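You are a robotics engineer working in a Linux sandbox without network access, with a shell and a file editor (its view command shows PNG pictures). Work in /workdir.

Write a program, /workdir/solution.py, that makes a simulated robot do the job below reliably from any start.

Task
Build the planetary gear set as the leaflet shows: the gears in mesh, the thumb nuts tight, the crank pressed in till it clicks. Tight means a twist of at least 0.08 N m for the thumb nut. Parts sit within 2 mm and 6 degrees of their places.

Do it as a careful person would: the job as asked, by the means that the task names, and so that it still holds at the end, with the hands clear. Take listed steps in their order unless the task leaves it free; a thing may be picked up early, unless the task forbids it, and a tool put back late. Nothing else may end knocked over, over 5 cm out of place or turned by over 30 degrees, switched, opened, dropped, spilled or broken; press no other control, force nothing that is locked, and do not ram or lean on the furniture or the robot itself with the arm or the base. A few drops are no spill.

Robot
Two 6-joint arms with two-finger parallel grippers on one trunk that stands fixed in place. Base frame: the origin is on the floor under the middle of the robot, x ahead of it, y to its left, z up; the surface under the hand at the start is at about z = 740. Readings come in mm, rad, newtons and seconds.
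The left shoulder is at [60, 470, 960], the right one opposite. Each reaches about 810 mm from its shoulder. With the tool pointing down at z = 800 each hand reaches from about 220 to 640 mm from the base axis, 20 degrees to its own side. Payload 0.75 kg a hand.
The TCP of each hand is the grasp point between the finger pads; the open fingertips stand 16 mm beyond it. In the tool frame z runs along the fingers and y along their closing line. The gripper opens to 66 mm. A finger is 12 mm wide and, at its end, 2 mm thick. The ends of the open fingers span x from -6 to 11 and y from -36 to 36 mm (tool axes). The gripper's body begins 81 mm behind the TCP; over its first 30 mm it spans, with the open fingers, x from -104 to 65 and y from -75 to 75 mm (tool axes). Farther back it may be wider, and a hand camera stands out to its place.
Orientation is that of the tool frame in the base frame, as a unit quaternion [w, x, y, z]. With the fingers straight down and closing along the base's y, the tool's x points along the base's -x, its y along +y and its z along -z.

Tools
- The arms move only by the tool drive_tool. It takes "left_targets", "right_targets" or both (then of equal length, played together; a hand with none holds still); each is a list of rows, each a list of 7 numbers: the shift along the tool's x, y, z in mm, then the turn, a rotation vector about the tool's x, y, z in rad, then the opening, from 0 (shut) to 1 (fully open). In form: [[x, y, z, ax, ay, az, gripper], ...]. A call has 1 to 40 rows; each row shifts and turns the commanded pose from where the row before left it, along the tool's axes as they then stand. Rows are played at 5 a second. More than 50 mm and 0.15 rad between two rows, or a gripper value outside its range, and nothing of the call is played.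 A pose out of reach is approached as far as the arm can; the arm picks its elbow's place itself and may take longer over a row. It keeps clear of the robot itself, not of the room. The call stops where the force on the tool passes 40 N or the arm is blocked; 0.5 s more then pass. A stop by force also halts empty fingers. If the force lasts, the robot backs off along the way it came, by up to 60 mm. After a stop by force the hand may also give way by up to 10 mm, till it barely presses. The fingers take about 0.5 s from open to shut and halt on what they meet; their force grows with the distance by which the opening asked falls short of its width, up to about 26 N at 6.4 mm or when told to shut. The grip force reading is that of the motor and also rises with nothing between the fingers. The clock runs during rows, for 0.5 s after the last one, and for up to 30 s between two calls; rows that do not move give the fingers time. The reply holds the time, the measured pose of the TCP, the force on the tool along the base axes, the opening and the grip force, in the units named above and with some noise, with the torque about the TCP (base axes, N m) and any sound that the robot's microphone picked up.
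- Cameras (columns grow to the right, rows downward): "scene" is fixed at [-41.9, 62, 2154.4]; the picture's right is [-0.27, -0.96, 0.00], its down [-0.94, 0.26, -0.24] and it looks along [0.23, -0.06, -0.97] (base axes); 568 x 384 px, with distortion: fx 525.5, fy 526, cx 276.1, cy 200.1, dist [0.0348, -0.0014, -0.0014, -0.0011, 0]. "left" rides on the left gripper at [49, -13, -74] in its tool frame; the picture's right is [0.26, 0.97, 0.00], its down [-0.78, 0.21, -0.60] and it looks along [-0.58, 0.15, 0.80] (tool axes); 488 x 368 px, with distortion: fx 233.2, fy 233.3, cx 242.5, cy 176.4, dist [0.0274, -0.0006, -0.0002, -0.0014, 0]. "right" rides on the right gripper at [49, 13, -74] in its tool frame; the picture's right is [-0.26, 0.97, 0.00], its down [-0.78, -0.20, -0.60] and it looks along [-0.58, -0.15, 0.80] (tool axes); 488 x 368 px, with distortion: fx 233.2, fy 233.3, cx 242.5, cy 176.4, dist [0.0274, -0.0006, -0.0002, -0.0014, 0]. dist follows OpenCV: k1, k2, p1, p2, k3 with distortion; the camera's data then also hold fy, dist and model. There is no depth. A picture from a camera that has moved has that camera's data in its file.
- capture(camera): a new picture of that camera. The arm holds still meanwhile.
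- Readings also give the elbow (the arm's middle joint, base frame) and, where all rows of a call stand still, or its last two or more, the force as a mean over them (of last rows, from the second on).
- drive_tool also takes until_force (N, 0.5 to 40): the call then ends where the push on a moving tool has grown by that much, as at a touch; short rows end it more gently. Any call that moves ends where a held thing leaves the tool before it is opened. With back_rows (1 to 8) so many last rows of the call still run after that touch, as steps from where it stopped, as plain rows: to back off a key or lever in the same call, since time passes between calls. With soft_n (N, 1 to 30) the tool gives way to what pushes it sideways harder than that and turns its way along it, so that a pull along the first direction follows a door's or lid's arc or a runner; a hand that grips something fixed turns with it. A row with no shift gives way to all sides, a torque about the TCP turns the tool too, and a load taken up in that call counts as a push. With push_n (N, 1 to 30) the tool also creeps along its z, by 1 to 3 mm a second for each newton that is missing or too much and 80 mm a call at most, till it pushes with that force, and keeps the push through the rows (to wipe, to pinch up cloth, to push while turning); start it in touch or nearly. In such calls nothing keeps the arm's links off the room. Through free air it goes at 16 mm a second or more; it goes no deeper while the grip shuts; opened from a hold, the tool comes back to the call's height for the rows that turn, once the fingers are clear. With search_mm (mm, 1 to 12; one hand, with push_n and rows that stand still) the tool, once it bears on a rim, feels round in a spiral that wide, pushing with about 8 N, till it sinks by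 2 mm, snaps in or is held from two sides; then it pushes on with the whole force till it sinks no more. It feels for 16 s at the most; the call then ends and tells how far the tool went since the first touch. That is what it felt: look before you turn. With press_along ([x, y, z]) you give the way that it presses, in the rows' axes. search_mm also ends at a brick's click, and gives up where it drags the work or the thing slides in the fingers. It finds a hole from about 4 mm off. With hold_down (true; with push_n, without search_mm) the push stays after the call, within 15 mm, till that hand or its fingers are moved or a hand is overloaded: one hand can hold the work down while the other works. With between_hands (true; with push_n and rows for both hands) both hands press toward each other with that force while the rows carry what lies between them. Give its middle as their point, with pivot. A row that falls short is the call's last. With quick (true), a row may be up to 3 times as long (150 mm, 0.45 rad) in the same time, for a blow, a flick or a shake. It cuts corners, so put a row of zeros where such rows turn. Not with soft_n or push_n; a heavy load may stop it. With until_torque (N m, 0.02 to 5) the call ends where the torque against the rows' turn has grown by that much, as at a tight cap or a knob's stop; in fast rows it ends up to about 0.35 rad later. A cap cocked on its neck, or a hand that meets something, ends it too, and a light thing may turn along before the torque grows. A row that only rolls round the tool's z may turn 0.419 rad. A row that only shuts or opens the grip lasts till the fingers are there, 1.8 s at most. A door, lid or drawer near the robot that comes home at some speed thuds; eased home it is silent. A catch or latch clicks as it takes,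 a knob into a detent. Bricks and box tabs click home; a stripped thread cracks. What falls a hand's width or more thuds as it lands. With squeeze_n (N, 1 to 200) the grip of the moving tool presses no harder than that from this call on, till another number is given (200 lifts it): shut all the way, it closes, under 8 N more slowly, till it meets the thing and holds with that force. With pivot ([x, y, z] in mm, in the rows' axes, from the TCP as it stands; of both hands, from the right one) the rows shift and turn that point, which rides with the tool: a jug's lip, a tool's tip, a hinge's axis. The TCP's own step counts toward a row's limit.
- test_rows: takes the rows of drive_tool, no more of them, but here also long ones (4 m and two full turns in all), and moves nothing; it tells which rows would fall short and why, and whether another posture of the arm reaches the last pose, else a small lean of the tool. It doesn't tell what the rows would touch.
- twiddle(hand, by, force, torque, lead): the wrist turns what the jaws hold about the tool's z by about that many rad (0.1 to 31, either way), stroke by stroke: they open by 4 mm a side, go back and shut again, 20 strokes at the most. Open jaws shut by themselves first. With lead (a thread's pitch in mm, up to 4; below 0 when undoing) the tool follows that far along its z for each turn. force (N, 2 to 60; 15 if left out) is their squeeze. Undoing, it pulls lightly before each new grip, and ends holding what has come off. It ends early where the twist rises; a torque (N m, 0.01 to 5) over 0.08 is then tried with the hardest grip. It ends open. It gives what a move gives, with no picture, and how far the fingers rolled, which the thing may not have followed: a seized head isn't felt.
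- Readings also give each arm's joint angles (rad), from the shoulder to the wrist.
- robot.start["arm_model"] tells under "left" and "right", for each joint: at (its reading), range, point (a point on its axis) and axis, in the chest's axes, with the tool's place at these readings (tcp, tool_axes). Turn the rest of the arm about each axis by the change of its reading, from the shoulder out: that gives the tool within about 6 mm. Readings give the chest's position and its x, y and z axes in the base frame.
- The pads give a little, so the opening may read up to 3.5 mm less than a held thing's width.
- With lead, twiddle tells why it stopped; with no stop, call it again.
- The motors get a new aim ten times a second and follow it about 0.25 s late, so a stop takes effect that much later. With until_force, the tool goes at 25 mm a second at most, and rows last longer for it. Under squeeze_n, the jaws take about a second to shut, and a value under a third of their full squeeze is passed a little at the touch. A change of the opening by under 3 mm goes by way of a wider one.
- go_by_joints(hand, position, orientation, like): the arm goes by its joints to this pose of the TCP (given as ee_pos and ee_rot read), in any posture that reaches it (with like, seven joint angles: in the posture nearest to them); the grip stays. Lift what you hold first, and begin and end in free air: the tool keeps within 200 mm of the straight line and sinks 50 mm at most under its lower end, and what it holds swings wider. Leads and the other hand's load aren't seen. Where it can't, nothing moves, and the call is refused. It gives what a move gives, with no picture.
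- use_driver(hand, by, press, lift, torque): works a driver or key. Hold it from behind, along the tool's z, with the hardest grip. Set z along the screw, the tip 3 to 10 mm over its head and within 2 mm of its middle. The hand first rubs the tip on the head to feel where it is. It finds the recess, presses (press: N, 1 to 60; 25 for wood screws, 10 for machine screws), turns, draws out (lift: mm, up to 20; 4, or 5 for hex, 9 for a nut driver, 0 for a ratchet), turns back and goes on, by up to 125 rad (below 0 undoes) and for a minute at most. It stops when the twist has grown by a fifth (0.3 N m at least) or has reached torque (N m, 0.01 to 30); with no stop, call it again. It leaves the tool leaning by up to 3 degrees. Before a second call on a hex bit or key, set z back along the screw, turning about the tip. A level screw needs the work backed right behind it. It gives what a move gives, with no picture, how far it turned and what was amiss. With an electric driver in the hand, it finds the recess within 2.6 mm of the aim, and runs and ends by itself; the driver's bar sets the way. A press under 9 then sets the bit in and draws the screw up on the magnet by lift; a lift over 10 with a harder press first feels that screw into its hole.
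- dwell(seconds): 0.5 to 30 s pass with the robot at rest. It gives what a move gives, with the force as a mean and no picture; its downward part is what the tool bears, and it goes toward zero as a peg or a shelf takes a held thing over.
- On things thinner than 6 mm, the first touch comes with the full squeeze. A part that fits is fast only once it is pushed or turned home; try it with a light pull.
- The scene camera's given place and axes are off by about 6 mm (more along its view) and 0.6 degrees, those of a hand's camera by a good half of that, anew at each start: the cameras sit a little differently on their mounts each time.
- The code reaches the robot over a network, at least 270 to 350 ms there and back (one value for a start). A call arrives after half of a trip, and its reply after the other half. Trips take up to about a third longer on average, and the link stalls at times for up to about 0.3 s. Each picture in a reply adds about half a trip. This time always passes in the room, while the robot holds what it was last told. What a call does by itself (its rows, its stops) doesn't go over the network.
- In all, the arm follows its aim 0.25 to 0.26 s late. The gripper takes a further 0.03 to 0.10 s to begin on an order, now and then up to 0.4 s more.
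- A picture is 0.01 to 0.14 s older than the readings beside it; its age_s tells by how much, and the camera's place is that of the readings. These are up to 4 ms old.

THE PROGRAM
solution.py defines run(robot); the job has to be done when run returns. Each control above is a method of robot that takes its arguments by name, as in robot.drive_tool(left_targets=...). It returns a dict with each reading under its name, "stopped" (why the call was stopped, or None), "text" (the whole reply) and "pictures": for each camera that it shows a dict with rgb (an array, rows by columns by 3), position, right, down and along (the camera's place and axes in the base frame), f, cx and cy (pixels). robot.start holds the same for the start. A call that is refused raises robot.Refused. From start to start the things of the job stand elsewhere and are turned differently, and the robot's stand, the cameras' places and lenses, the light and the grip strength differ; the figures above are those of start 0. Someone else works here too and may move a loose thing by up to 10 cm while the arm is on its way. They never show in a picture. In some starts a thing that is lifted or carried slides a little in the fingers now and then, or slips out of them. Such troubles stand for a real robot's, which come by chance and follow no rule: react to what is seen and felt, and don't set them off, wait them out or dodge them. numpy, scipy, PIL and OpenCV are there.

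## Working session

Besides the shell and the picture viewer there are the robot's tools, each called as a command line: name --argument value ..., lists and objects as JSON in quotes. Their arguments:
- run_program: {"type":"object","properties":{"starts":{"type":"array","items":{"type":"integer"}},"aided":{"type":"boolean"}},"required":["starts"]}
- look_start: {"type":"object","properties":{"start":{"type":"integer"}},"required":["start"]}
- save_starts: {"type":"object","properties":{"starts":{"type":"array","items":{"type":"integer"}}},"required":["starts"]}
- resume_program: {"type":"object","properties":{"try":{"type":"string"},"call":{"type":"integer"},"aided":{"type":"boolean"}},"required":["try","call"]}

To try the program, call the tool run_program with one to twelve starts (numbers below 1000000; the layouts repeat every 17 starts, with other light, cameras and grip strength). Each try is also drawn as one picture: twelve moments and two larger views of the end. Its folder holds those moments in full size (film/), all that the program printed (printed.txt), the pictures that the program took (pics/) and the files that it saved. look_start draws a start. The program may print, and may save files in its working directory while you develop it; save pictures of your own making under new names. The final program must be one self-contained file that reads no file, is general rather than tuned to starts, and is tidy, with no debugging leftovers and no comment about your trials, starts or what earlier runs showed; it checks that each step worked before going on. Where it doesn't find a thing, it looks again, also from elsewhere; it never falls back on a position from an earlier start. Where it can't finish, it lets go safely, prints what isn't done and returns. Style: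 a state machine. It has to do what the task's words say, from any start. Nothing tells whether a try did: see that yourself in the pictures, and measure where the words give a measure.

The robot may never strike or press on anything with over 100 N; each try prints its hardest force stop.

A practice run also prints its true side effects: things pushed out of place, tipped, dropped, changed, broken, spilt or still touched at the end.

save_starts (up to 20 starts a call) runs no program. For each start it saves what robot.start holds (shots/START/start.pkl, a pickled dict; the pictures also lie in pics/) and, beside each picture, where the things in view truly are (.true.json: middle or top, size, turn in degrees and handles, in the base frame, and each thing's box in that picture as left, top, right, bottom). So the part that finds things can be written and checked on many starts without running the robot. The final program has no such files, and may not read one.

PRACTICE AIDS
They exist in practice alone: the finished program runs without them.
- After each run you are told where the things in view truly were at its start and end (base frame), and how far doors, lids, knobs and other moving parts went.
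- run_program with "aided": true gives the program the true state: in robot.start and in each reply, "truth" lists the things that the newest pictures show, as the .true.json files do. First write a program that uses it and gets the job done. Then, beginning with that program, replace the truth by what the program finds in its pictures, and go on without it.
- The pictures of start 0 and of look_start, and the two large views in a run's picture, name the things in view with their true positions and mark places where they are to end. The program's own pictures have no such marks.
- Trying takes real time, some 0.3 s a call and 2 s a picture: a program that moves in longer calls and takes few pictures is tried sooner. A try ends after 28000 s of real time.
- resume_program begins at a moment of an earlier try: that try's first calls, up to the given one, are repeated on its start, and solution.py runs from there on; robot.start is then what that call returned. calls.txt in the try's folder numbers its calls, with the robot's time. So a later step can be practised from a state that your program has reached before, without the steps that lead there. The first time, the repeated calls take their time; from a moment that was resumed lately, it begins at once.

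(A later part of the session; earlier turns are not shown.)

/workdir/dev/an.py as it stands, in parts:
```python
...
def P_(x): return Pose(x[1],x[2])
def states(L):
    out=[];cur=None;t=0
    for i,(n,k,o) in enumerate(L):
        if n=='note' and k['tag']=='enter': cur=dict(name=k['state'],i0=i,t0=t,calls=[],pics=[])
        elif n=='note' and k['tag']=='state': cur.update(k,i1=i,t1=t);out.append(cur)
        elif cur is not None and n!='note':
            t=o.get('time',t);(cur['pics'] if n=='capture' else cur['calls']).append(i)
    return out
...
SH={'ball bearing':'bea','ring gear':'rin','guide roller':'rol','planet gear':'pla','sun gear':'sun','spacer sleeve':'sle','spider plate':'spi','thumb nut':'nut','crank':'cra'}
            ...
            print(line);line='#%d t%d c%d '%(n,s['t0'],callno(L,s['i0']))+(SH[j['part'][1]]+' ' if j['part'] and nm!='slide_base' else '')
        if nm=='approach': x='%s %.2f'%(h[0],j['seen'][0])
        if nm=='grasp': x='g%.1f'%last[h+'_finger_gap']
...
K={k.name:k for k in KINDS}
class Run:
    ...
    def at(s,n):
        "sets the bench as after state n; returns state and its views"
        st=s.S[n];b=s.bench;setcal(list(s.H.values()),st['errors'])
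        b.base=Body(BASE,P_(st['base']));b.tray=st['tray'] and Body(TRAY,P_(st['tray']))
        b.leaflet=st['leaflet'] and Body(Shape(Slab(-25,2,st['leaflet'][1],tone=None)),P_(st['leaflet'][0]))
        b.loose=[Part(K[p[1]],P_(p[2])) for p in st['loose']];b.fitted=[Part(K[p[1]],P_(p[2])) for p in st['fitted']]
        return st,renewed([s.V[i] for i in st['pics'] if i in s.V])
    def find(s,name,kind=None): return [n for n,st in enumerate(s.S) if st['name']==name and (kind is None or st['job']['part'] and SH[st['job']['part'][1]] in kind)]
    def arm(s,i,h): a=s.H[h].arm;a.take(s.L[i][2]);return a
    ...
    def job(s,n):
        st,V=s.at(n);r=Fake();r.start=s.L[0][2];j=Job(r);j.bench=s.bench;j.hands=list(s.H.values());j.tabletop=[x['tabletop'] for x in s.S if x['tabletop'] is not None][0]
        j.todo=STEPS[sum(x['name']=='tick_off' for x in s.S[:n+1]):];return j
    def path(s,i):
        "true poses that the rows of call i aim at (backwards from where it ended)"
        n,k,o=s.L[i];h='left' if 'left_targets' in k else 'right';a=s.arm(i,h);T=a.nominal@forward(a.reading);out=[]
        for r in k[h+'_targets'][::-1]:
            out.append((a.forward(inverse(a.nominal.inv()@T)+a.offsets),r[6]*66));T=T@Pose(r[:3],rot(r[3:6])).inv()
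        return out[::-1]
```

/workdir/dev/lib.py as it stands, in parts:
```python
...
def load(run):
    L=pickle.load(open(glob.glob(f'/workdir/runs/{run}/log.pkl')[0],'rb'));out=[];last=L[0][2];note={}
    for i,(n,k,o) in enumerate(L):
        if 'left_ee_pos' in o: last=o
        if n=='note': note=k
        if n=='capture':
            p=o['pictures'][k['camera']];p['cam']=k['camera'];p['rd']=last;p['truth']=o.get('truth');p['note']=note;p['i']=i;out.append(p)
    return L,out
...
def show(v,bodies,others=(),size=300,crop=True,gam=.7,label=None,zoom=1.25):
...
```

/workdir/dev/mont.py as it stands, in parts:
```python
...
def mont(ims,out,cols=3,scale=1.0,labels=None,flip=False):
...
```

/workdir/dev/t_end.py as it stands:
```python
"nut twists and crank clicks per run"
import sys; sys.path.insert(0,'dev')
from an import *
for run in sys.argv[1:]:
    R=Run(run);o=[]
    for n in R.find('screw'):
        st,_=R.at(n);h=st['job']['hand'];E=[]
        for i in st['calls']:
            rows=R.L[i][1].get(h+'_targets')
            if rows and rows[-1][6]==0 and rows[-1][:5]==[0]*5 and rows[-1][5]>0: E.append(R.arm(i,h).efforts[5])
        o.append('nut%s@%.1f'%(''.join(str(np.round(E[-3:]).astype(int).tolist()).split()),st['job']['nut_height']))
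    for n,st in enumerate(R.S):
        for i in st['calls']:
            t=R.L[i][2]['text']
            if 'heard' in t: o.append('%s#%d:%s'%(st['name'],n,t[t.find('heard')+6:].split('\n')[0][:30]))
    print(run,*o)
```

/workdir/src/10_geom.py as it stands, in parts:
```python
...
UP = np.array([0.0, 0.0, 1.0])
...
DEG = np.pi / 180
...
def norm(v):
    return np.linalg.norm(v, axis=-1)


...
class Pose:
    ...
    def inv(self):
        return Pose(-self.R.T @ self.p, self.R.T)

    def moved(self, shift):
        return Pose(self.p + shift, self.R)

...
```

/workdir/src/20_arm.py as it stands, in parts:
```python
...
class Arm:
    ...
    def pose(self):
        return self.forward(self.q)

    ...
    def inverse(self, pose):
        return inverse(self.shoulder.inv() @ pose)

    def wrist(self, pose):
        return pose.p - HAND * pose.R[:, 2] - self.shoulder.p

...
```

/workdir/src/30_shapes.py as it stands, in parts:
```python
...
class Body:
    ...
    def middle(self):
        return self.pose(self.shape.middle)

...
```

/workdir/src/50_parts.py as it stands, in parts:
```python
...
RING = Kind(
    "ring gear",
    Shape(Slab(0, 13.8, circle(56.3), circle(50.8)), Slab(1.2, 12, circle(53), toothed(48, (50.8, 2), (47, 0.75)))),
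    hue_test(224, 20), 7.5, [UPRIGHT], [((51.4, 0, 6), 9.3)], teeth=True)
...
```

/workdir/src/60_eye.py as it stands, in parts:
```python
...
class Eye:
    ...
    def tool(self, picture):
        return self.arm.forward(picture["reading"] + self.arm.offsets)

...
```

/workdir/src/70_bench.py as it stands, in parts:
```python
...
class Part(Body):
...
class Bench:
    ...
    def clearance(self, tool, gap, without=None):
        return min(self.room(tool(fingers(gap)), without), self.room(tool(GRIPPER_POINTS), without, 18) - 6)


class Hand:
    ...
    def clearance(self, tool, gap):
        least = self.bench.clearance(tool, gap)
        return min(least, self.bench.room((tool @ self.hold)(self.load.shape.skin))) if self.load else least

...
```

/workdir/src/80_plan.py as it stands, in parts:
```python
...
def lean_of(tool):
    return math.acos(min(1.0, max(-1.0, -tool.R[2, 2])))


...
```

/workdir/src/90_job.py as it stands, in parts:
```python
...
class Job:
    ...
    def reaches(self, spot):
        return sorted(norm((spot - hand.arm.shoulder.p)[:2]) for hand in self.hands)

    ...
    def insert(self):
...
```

```bash
cd /workdir; export OMP_NUM_THREADS=1; python dev/brief.py 018_start{38,47,48,57,50,41,43,44}; python dev/t_end.py 018_start{38,47,48,57,50,41,43,44}
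```

```text
018_start38 ro> sl> SLIDE_BASE#16 be be be be ri EXAMINE#62 ri row1 ro LOOK_AROUN#93 ro pl pl LOOK_AROUN#124 LOOK_AROUN#128 plw1 su sl sl sl sp nu N7 nu N7 nu N7 cr> cr PRESS#226 FINISH#230 t1514 
018_start47 sl> SLIDE_BASE#10 be be be bew1-2 ri ri ro ro row1 pl plw1 pl su sl sl sl sp nu> nuw1 N7 nu> nu N7 nu> nuw1 N7 cr PRESS#219 FINISH#223 t1491 
018_start48 be be bew1 be ri ro ro row1 plw1 pl pl su sl sl slw1 sp nu N7 nu N7 nu> nu N7 cr> cr PRESS#197 FINISH#201 t1432 
018_start57 SLIDE_BASE#4 be bew3#20 be be ri ri ri ro ro ro pl pl pl su sl sl sl sp nu N7 nu> nu N7 nu> nu N7 cr PRESS#215 FINISH#219 t1404 
018_start50 cr> ro> pl> LOOK_AROUN#24 SLIDE_BASE#26 bew1 be be be ri ro ro ro plw1 pl pl suw1 sl sl sl sp nuw1 N7 nu> nu N7 nu> nu N7 LOOK_AROUN#218 cr PRESS#226 FINISH#230 t1605 
018_start41 SLIDE_BASE#4 be be bew1 be ri ro ro ro pl pl pl su sl LOOK_AROUN#125 sl sl sp nu N7 nu> nu N7 nu> nuw1 N7 cr> cr PRESS#208 FINISH#212 t1393 
018_start43 SLIDE_BASE#4 be be be be ri ro ro ro pl pl pl su sl LOOK_AROUN#125 sl sl sp nu> nuw1 N7 REcarry#174 REcarry#176 SET_ASIDE#178 REcarry#179 nu> REcarry#186 REcarry#188 SET_ASIDE#190 REcarry#191 nu> REcarry#198 GIVE_UP#199 SET_ASIDE#200 REcarry#201 nu> FINISH#204 t1071 
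018_start44 sl> SLIDE_BASE#10 be be be be ri row1 ro ro pl pl plw1 su sl sl sl sp nu> nu N7 nu> nu N7 nu> nu N7 cr> cr PRESS#217 FINISH#221 t1399 
018_start38 nut[306,233,543]@59.5 nut[319,299,451]@59.5 nut[296,235,475]@59.4 press#226: snap
018_start47 nut[260,288,335]@59.5 nut[207,244,369]@59.5 nut[298,240,440]@59.5 press#219: snap
018_start48 nut[246,315,425]@59.5 nut[273,253,391]@59.5 nut[262,225,502]@59.4 press#197: snap
018_start57 nut[241,272,440]@59.5 nut[283,241,441]@59.5 nut[202,201,451]@59.5 press#215: snap
018_start50 nut[253,282,396]@59.5 nut[272,227,443]@59.5 nut[254,280,480]@59.5 press#226: snap
018_start41 nut[229,274,352]@59.5 nut[275,227,353]@59.4 nut[279,261,399]@59.5 press#208: snap
018_start43 nut[300,229,344]@59.5
018_start44 nut[273,292,509]@59.5 nut[274,271,469]@59.4 nut[270,262,358]@59.5 press#217: snap
```

```bash
cd /workdir && export OMP_NUM_THREADS=1; python dev/brief.py 018_start43:169-180 018_start38:59-62 018_start38:91-95 018_start38:122-130 018_start50:22-26 018_start50:216-220 018_start41:123-127 018_start43:123-127; cat > /tmp/c.py <<'E'
import sys; sys.path.insert(0,'dev')
from an import *
R=Run('018_start43')
for n in R.find('sight','nut'):
    j=R.job(n);st=R.S[n];hold=P_(st['hold']);T=P_(st['job']['target']);h=R.H[st['job']['hand']];t=T@hold.inv()
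    print(n,h.side,'lean %.1f'%(lean_of(t)/DEG),'span',norm(h.arm.wrist(t)).round(),norm(h.arm.wrist(t.moved(40*UP))).round(),h.arm.inverse(t),'room %.1f'%R.bench.clearance(t,23.8),np.round(j.reaches(T.p)),np.round(j.reaches(R.bench.base.pose.p)))
ims=[]
for run,n in (('018_start38',92),('018_start38',123),('018_start38',127),('018_start50',23),('018_start50',217),('018_start41',124),('018_start43',124)):
    if R.name!=run: R=Run(run)
    while R.S[n]['name']!='approach': n-=1
    st,V=R.at(n);p=Part(K[st['job']['part'][1]],P_(st['job']['part'][2]));ims.append(show(V[-1],[p],size=280,zoom=3,label='%s %d'%(run[-2:],n)))
    print(run,n,p.middle.round(),min([t['centre'] for t in V[-1].picture['truth'] if t['name']==p.kind.name],key=lambda c:norm(c-p.middle),default=None))
mont(ims,'v/a.png',4)
E
python /tmp/c.py
```

```text
018_start43 
169:choose(nut l 0s) 170:approach(12s loc0.78) 171:grasp(6s) 172:carry(4s) 173:sight(0s load0.70 b0.65) 174:carry(3s) 175:sight(0s load0.64 b0.64) 176:carry(3s) 177:sight(0s load0.66 b0.68) 178:set_aside(0s) 179:carry(4s) 180:set_down(6s load0.85)
018_start38 59:insert(11s peck1 rock0 h0.6) 60:release(2s) 61:inspect(3s b0.85 site0.39@0.3) 62:examine(17s b0.85,0.84 site0.55@4.6)
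018_start38 91:approach(10s loc0.84) 92:grasp(14s) 93:look_around(3s) 
94:choose(rol l 0s) 95:approach(3s loc0.85)
018_start38 122:approach(12s loc0.75) 123:grasp(17s) 124:look_around(3s) 
125:choose(pla l 0s) 126:approach(4s loc0.76) 127:grasp(12s) 128:look_around(4s) 
129:choose(pla l 0s) 130:approach(4s loc0.81)
018_start50 22:plan_clearing(0s) 23:approach(4s loc0.00) 24:look_around(3s) 25:make_room(0s) 26:slide_base(50s)
018_start50 216:approach(34s loc0.86) 217:grasp(10s) 218:look_around(6s) 
219:choose(cra l 0s) 220:approach(7s loc0.83)
018_start41 
123:choose(sle l 0s) 124:approach(4s loc0.33) 125:look_around(3s) 
126:choose(sle l 0s) 127:approach(4s loc0.97)
018_start43 
123:choose(sle l 0s) 124:approach(12s loc0.00) 125:look_around(3s) 
126:choose(sle l 0s) 127:approach(4s loc0.82)
163 right lean 0.2 span 568.0 575.0 [ 0.87  0.91  0.9   0.    1.33 -2.75] room 8.1 [564. 624.] [544. 608.]
173 left lean 2.4 span 588.0 594.0 [-1.01  1.02  0.69  0.04  1.46 -2.78] room 8.0 [554. 579.] [544. 609.]
175 left lean 2.9 span 590.0 596.0 [-1.01  1.04  0.65  0.04  1.49 -2.77] room 8.0 [554. 579.] [544. 609.]
177 left lean 3.7 span 592.0 598.0 [-1.02  1.05  0.62  0.05  1.51 -2.78] room 7.9 [554. 579.] [543. 609.]
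185 left lean 2.9 span 592.0 598.0 [-1.01  1.05  0.63  0.03  1.51 -2.76] room 8.2 [554. 579.] [544. 609.]
187 left lean 2.8 span 592.0 598.0 [-1.01  1.05  0.63  0.03  1.51 -2.76] room 8.3 [554. 579.] [543. 609.]
189 left lean 2.7 span 592.0 598.0 [-1.01  1.05  0.63  0.03  1.51 -2.76] room 8.3 [554. 579.] [544. 609.]
197 left lean 2.7 span 593.0 599.0 [-1.    1.06  0.61  0.01  1.52 -2.74] room 8.4 [554. 579.] [544. 609.]
018_start38 91 [282. 220. 750.] [286.0, 219.0, 750.0]
018_start38 122 [606.  14. 751.] [611.0, 10.0, 751.0]
018_start38 126 [604.  14. 751.] [609.0, 9.0, 751.0]
018_start50 23 [419. 121. 747.] None
018_start50 216 [342. 187. 763.] None
018_start41 124 [422. 343. 759.] [378.0, 324.0, 759.0]
018_start43 124 [269. 163. 753.] [318.0, 144.0, 753.0]
```

View /workdir/v/a.png

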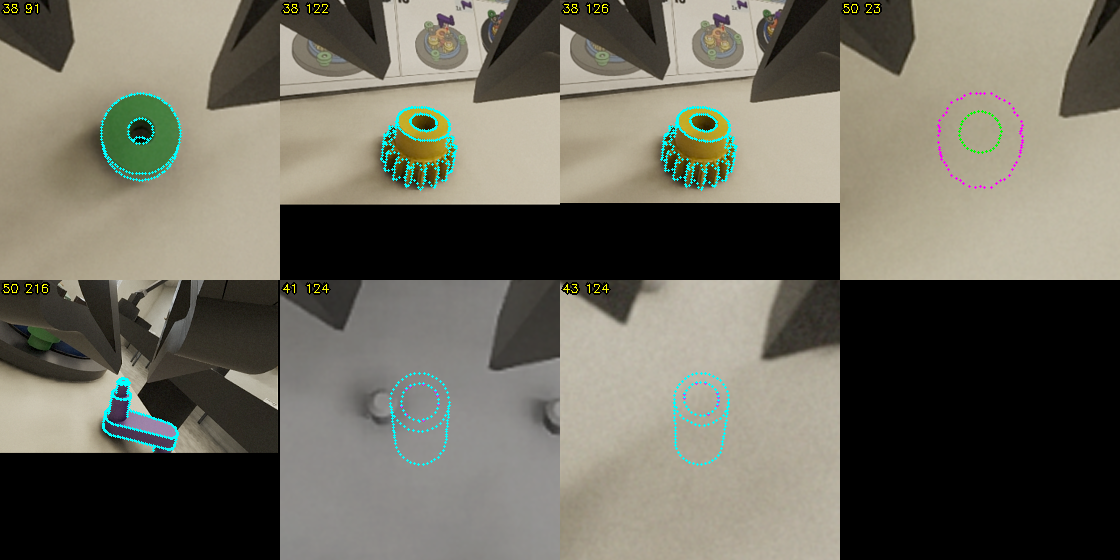

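```bash
cd /workdir && export OMP_NUM_THREADS=1; cat > /tmp/c.py <<'E'
import sys; sys.path.insert(0,'dev')
from an import *
G={}
for run in sorted(glob.glob('runs/01[78]*/log.pkl')):
    run=run.split('/')[1];L,_=load(run);S=states(L);row=[]
    for n,st in enumerate(S):
        if st['name']=='grasp':
            h=st['job']['hand'];o=L[st['calls'][-1]][2];w=st['job']['plan'][4];d=o[h+'_finger_gap']-w
            if S[n+1]['name']!='carry': print(run,n,st['job']['part'][1],'gap',o[h+'_finger_gap'],w,o[h+'_grip_force'],len(st['calls']))
            else: G.setdefault((SH[st['job']['part'][1]],w),[]).append(d)
for k,v in G.items(): print(k,len(v),np.percentile(v,[0,10,50,90,100]))
R=Run('018_start38');ims=[]
for n in 58,61,62:
    st,V=R.at(n)
    for v in V:
        p=[x for x in R.bench.fitted+R.bench.loose if x.kind is RING];ims.append(show(v,p or [Body(RING.shape,v.tool@P_(st['hold']))],size=400,crop=False,label=str(n)))
        print(n,[(t['centre'],t['tilt']) for t in v.picture['truth'] if t['name'] in('ring gear','gear set base')])
mont(ims,'v/a.png',2)
E
python /tmp/c.py
```

```text
017_start29 200 crank gap 25.5 14 0.1 17
018_start38 92 guide roller gap 39.0 27 0.1 10
018_start38 123 planet gear gap 39.8 28 0.0 13
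018_start38 127 planet gear gap 39.8 28 0.1 8
018_start50 217 crank gap 21.9 15.6 0.1 6
('bea', 22) 64 [-1.9  -1.6  -1.4  -1.06 -0.9 ]
('rin', 9.3) 20 [-1.2  -1.1  -1.05 -0.4  -0.4 ]
('rol', 27) 52 [-1.9 -1.8 -1.5 -1.1 -0.9]
('pla', 28) 50 [-1.9  -1.61 -1.5  -1.1  -1.  ]
('sun', 18) 15 [-1.2 -1.2 -1.  -1.  -0.9]
('sle', 13) 48 [-1.9  -1.8  -1.45 -1.2  -0.9 ]
('spi', 57) 15 [-1.3 -1.2 -1.2 -1.  -0.9]
('nut', 23.8) 71 [-1.7 -1.6 -1.5 -1.4 -1.2]
('cra', 14) 19 [-1.6 -1.6 -1.5 -1.1  0. ]
('cra', 10) 5 [-1.2 -1.2 -1.  -1.  -1. ]
('cra', 15.6) 1 [-1.2 -1.2 -1.2 -1.2 -1.2]
58 [([390.0, -41.0, 775.0], 0), ([390.0, -40.0, 794.0], 2)]
61 [([390.0, -41.0, 775.0], 0), ([392.0, -39.0, 765.0], 2)]
62 [([390.0, -41.0, 775.0], 0), ([392.0, -39.0, 765.0], 2)]
62 [([390.0, -41.0, 775.0], 0), ([392.0, -39.0, 765.0], 2)]
```

View /workdir/v/a.png

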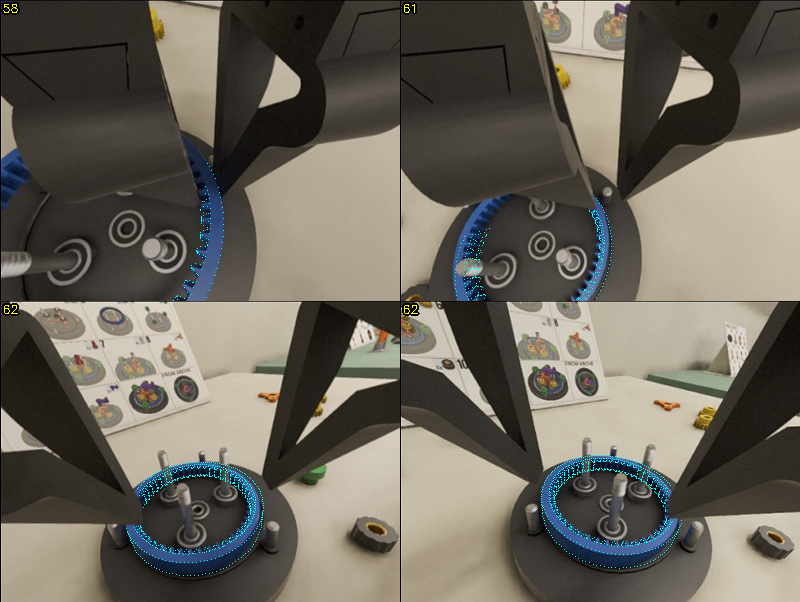

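```bash
cd /workdir && wc -l src/*.py && ls
```

```text
   13 src/00_head.py
  105 src/10_geom.py
  220 src/20_arm.py
  160 src/30_shapes.py
  177 src/40_vision.py
  140 src/50_parts.py
  111 src/60_eye.py
  177 src/70_bench.py
  207 src/75_search.py
   85 src/80_plan.py
  630 src/90_job.py
 2025 total
__pycache__
dev
pics
runs
shots
solution.py
src
start0
v
```

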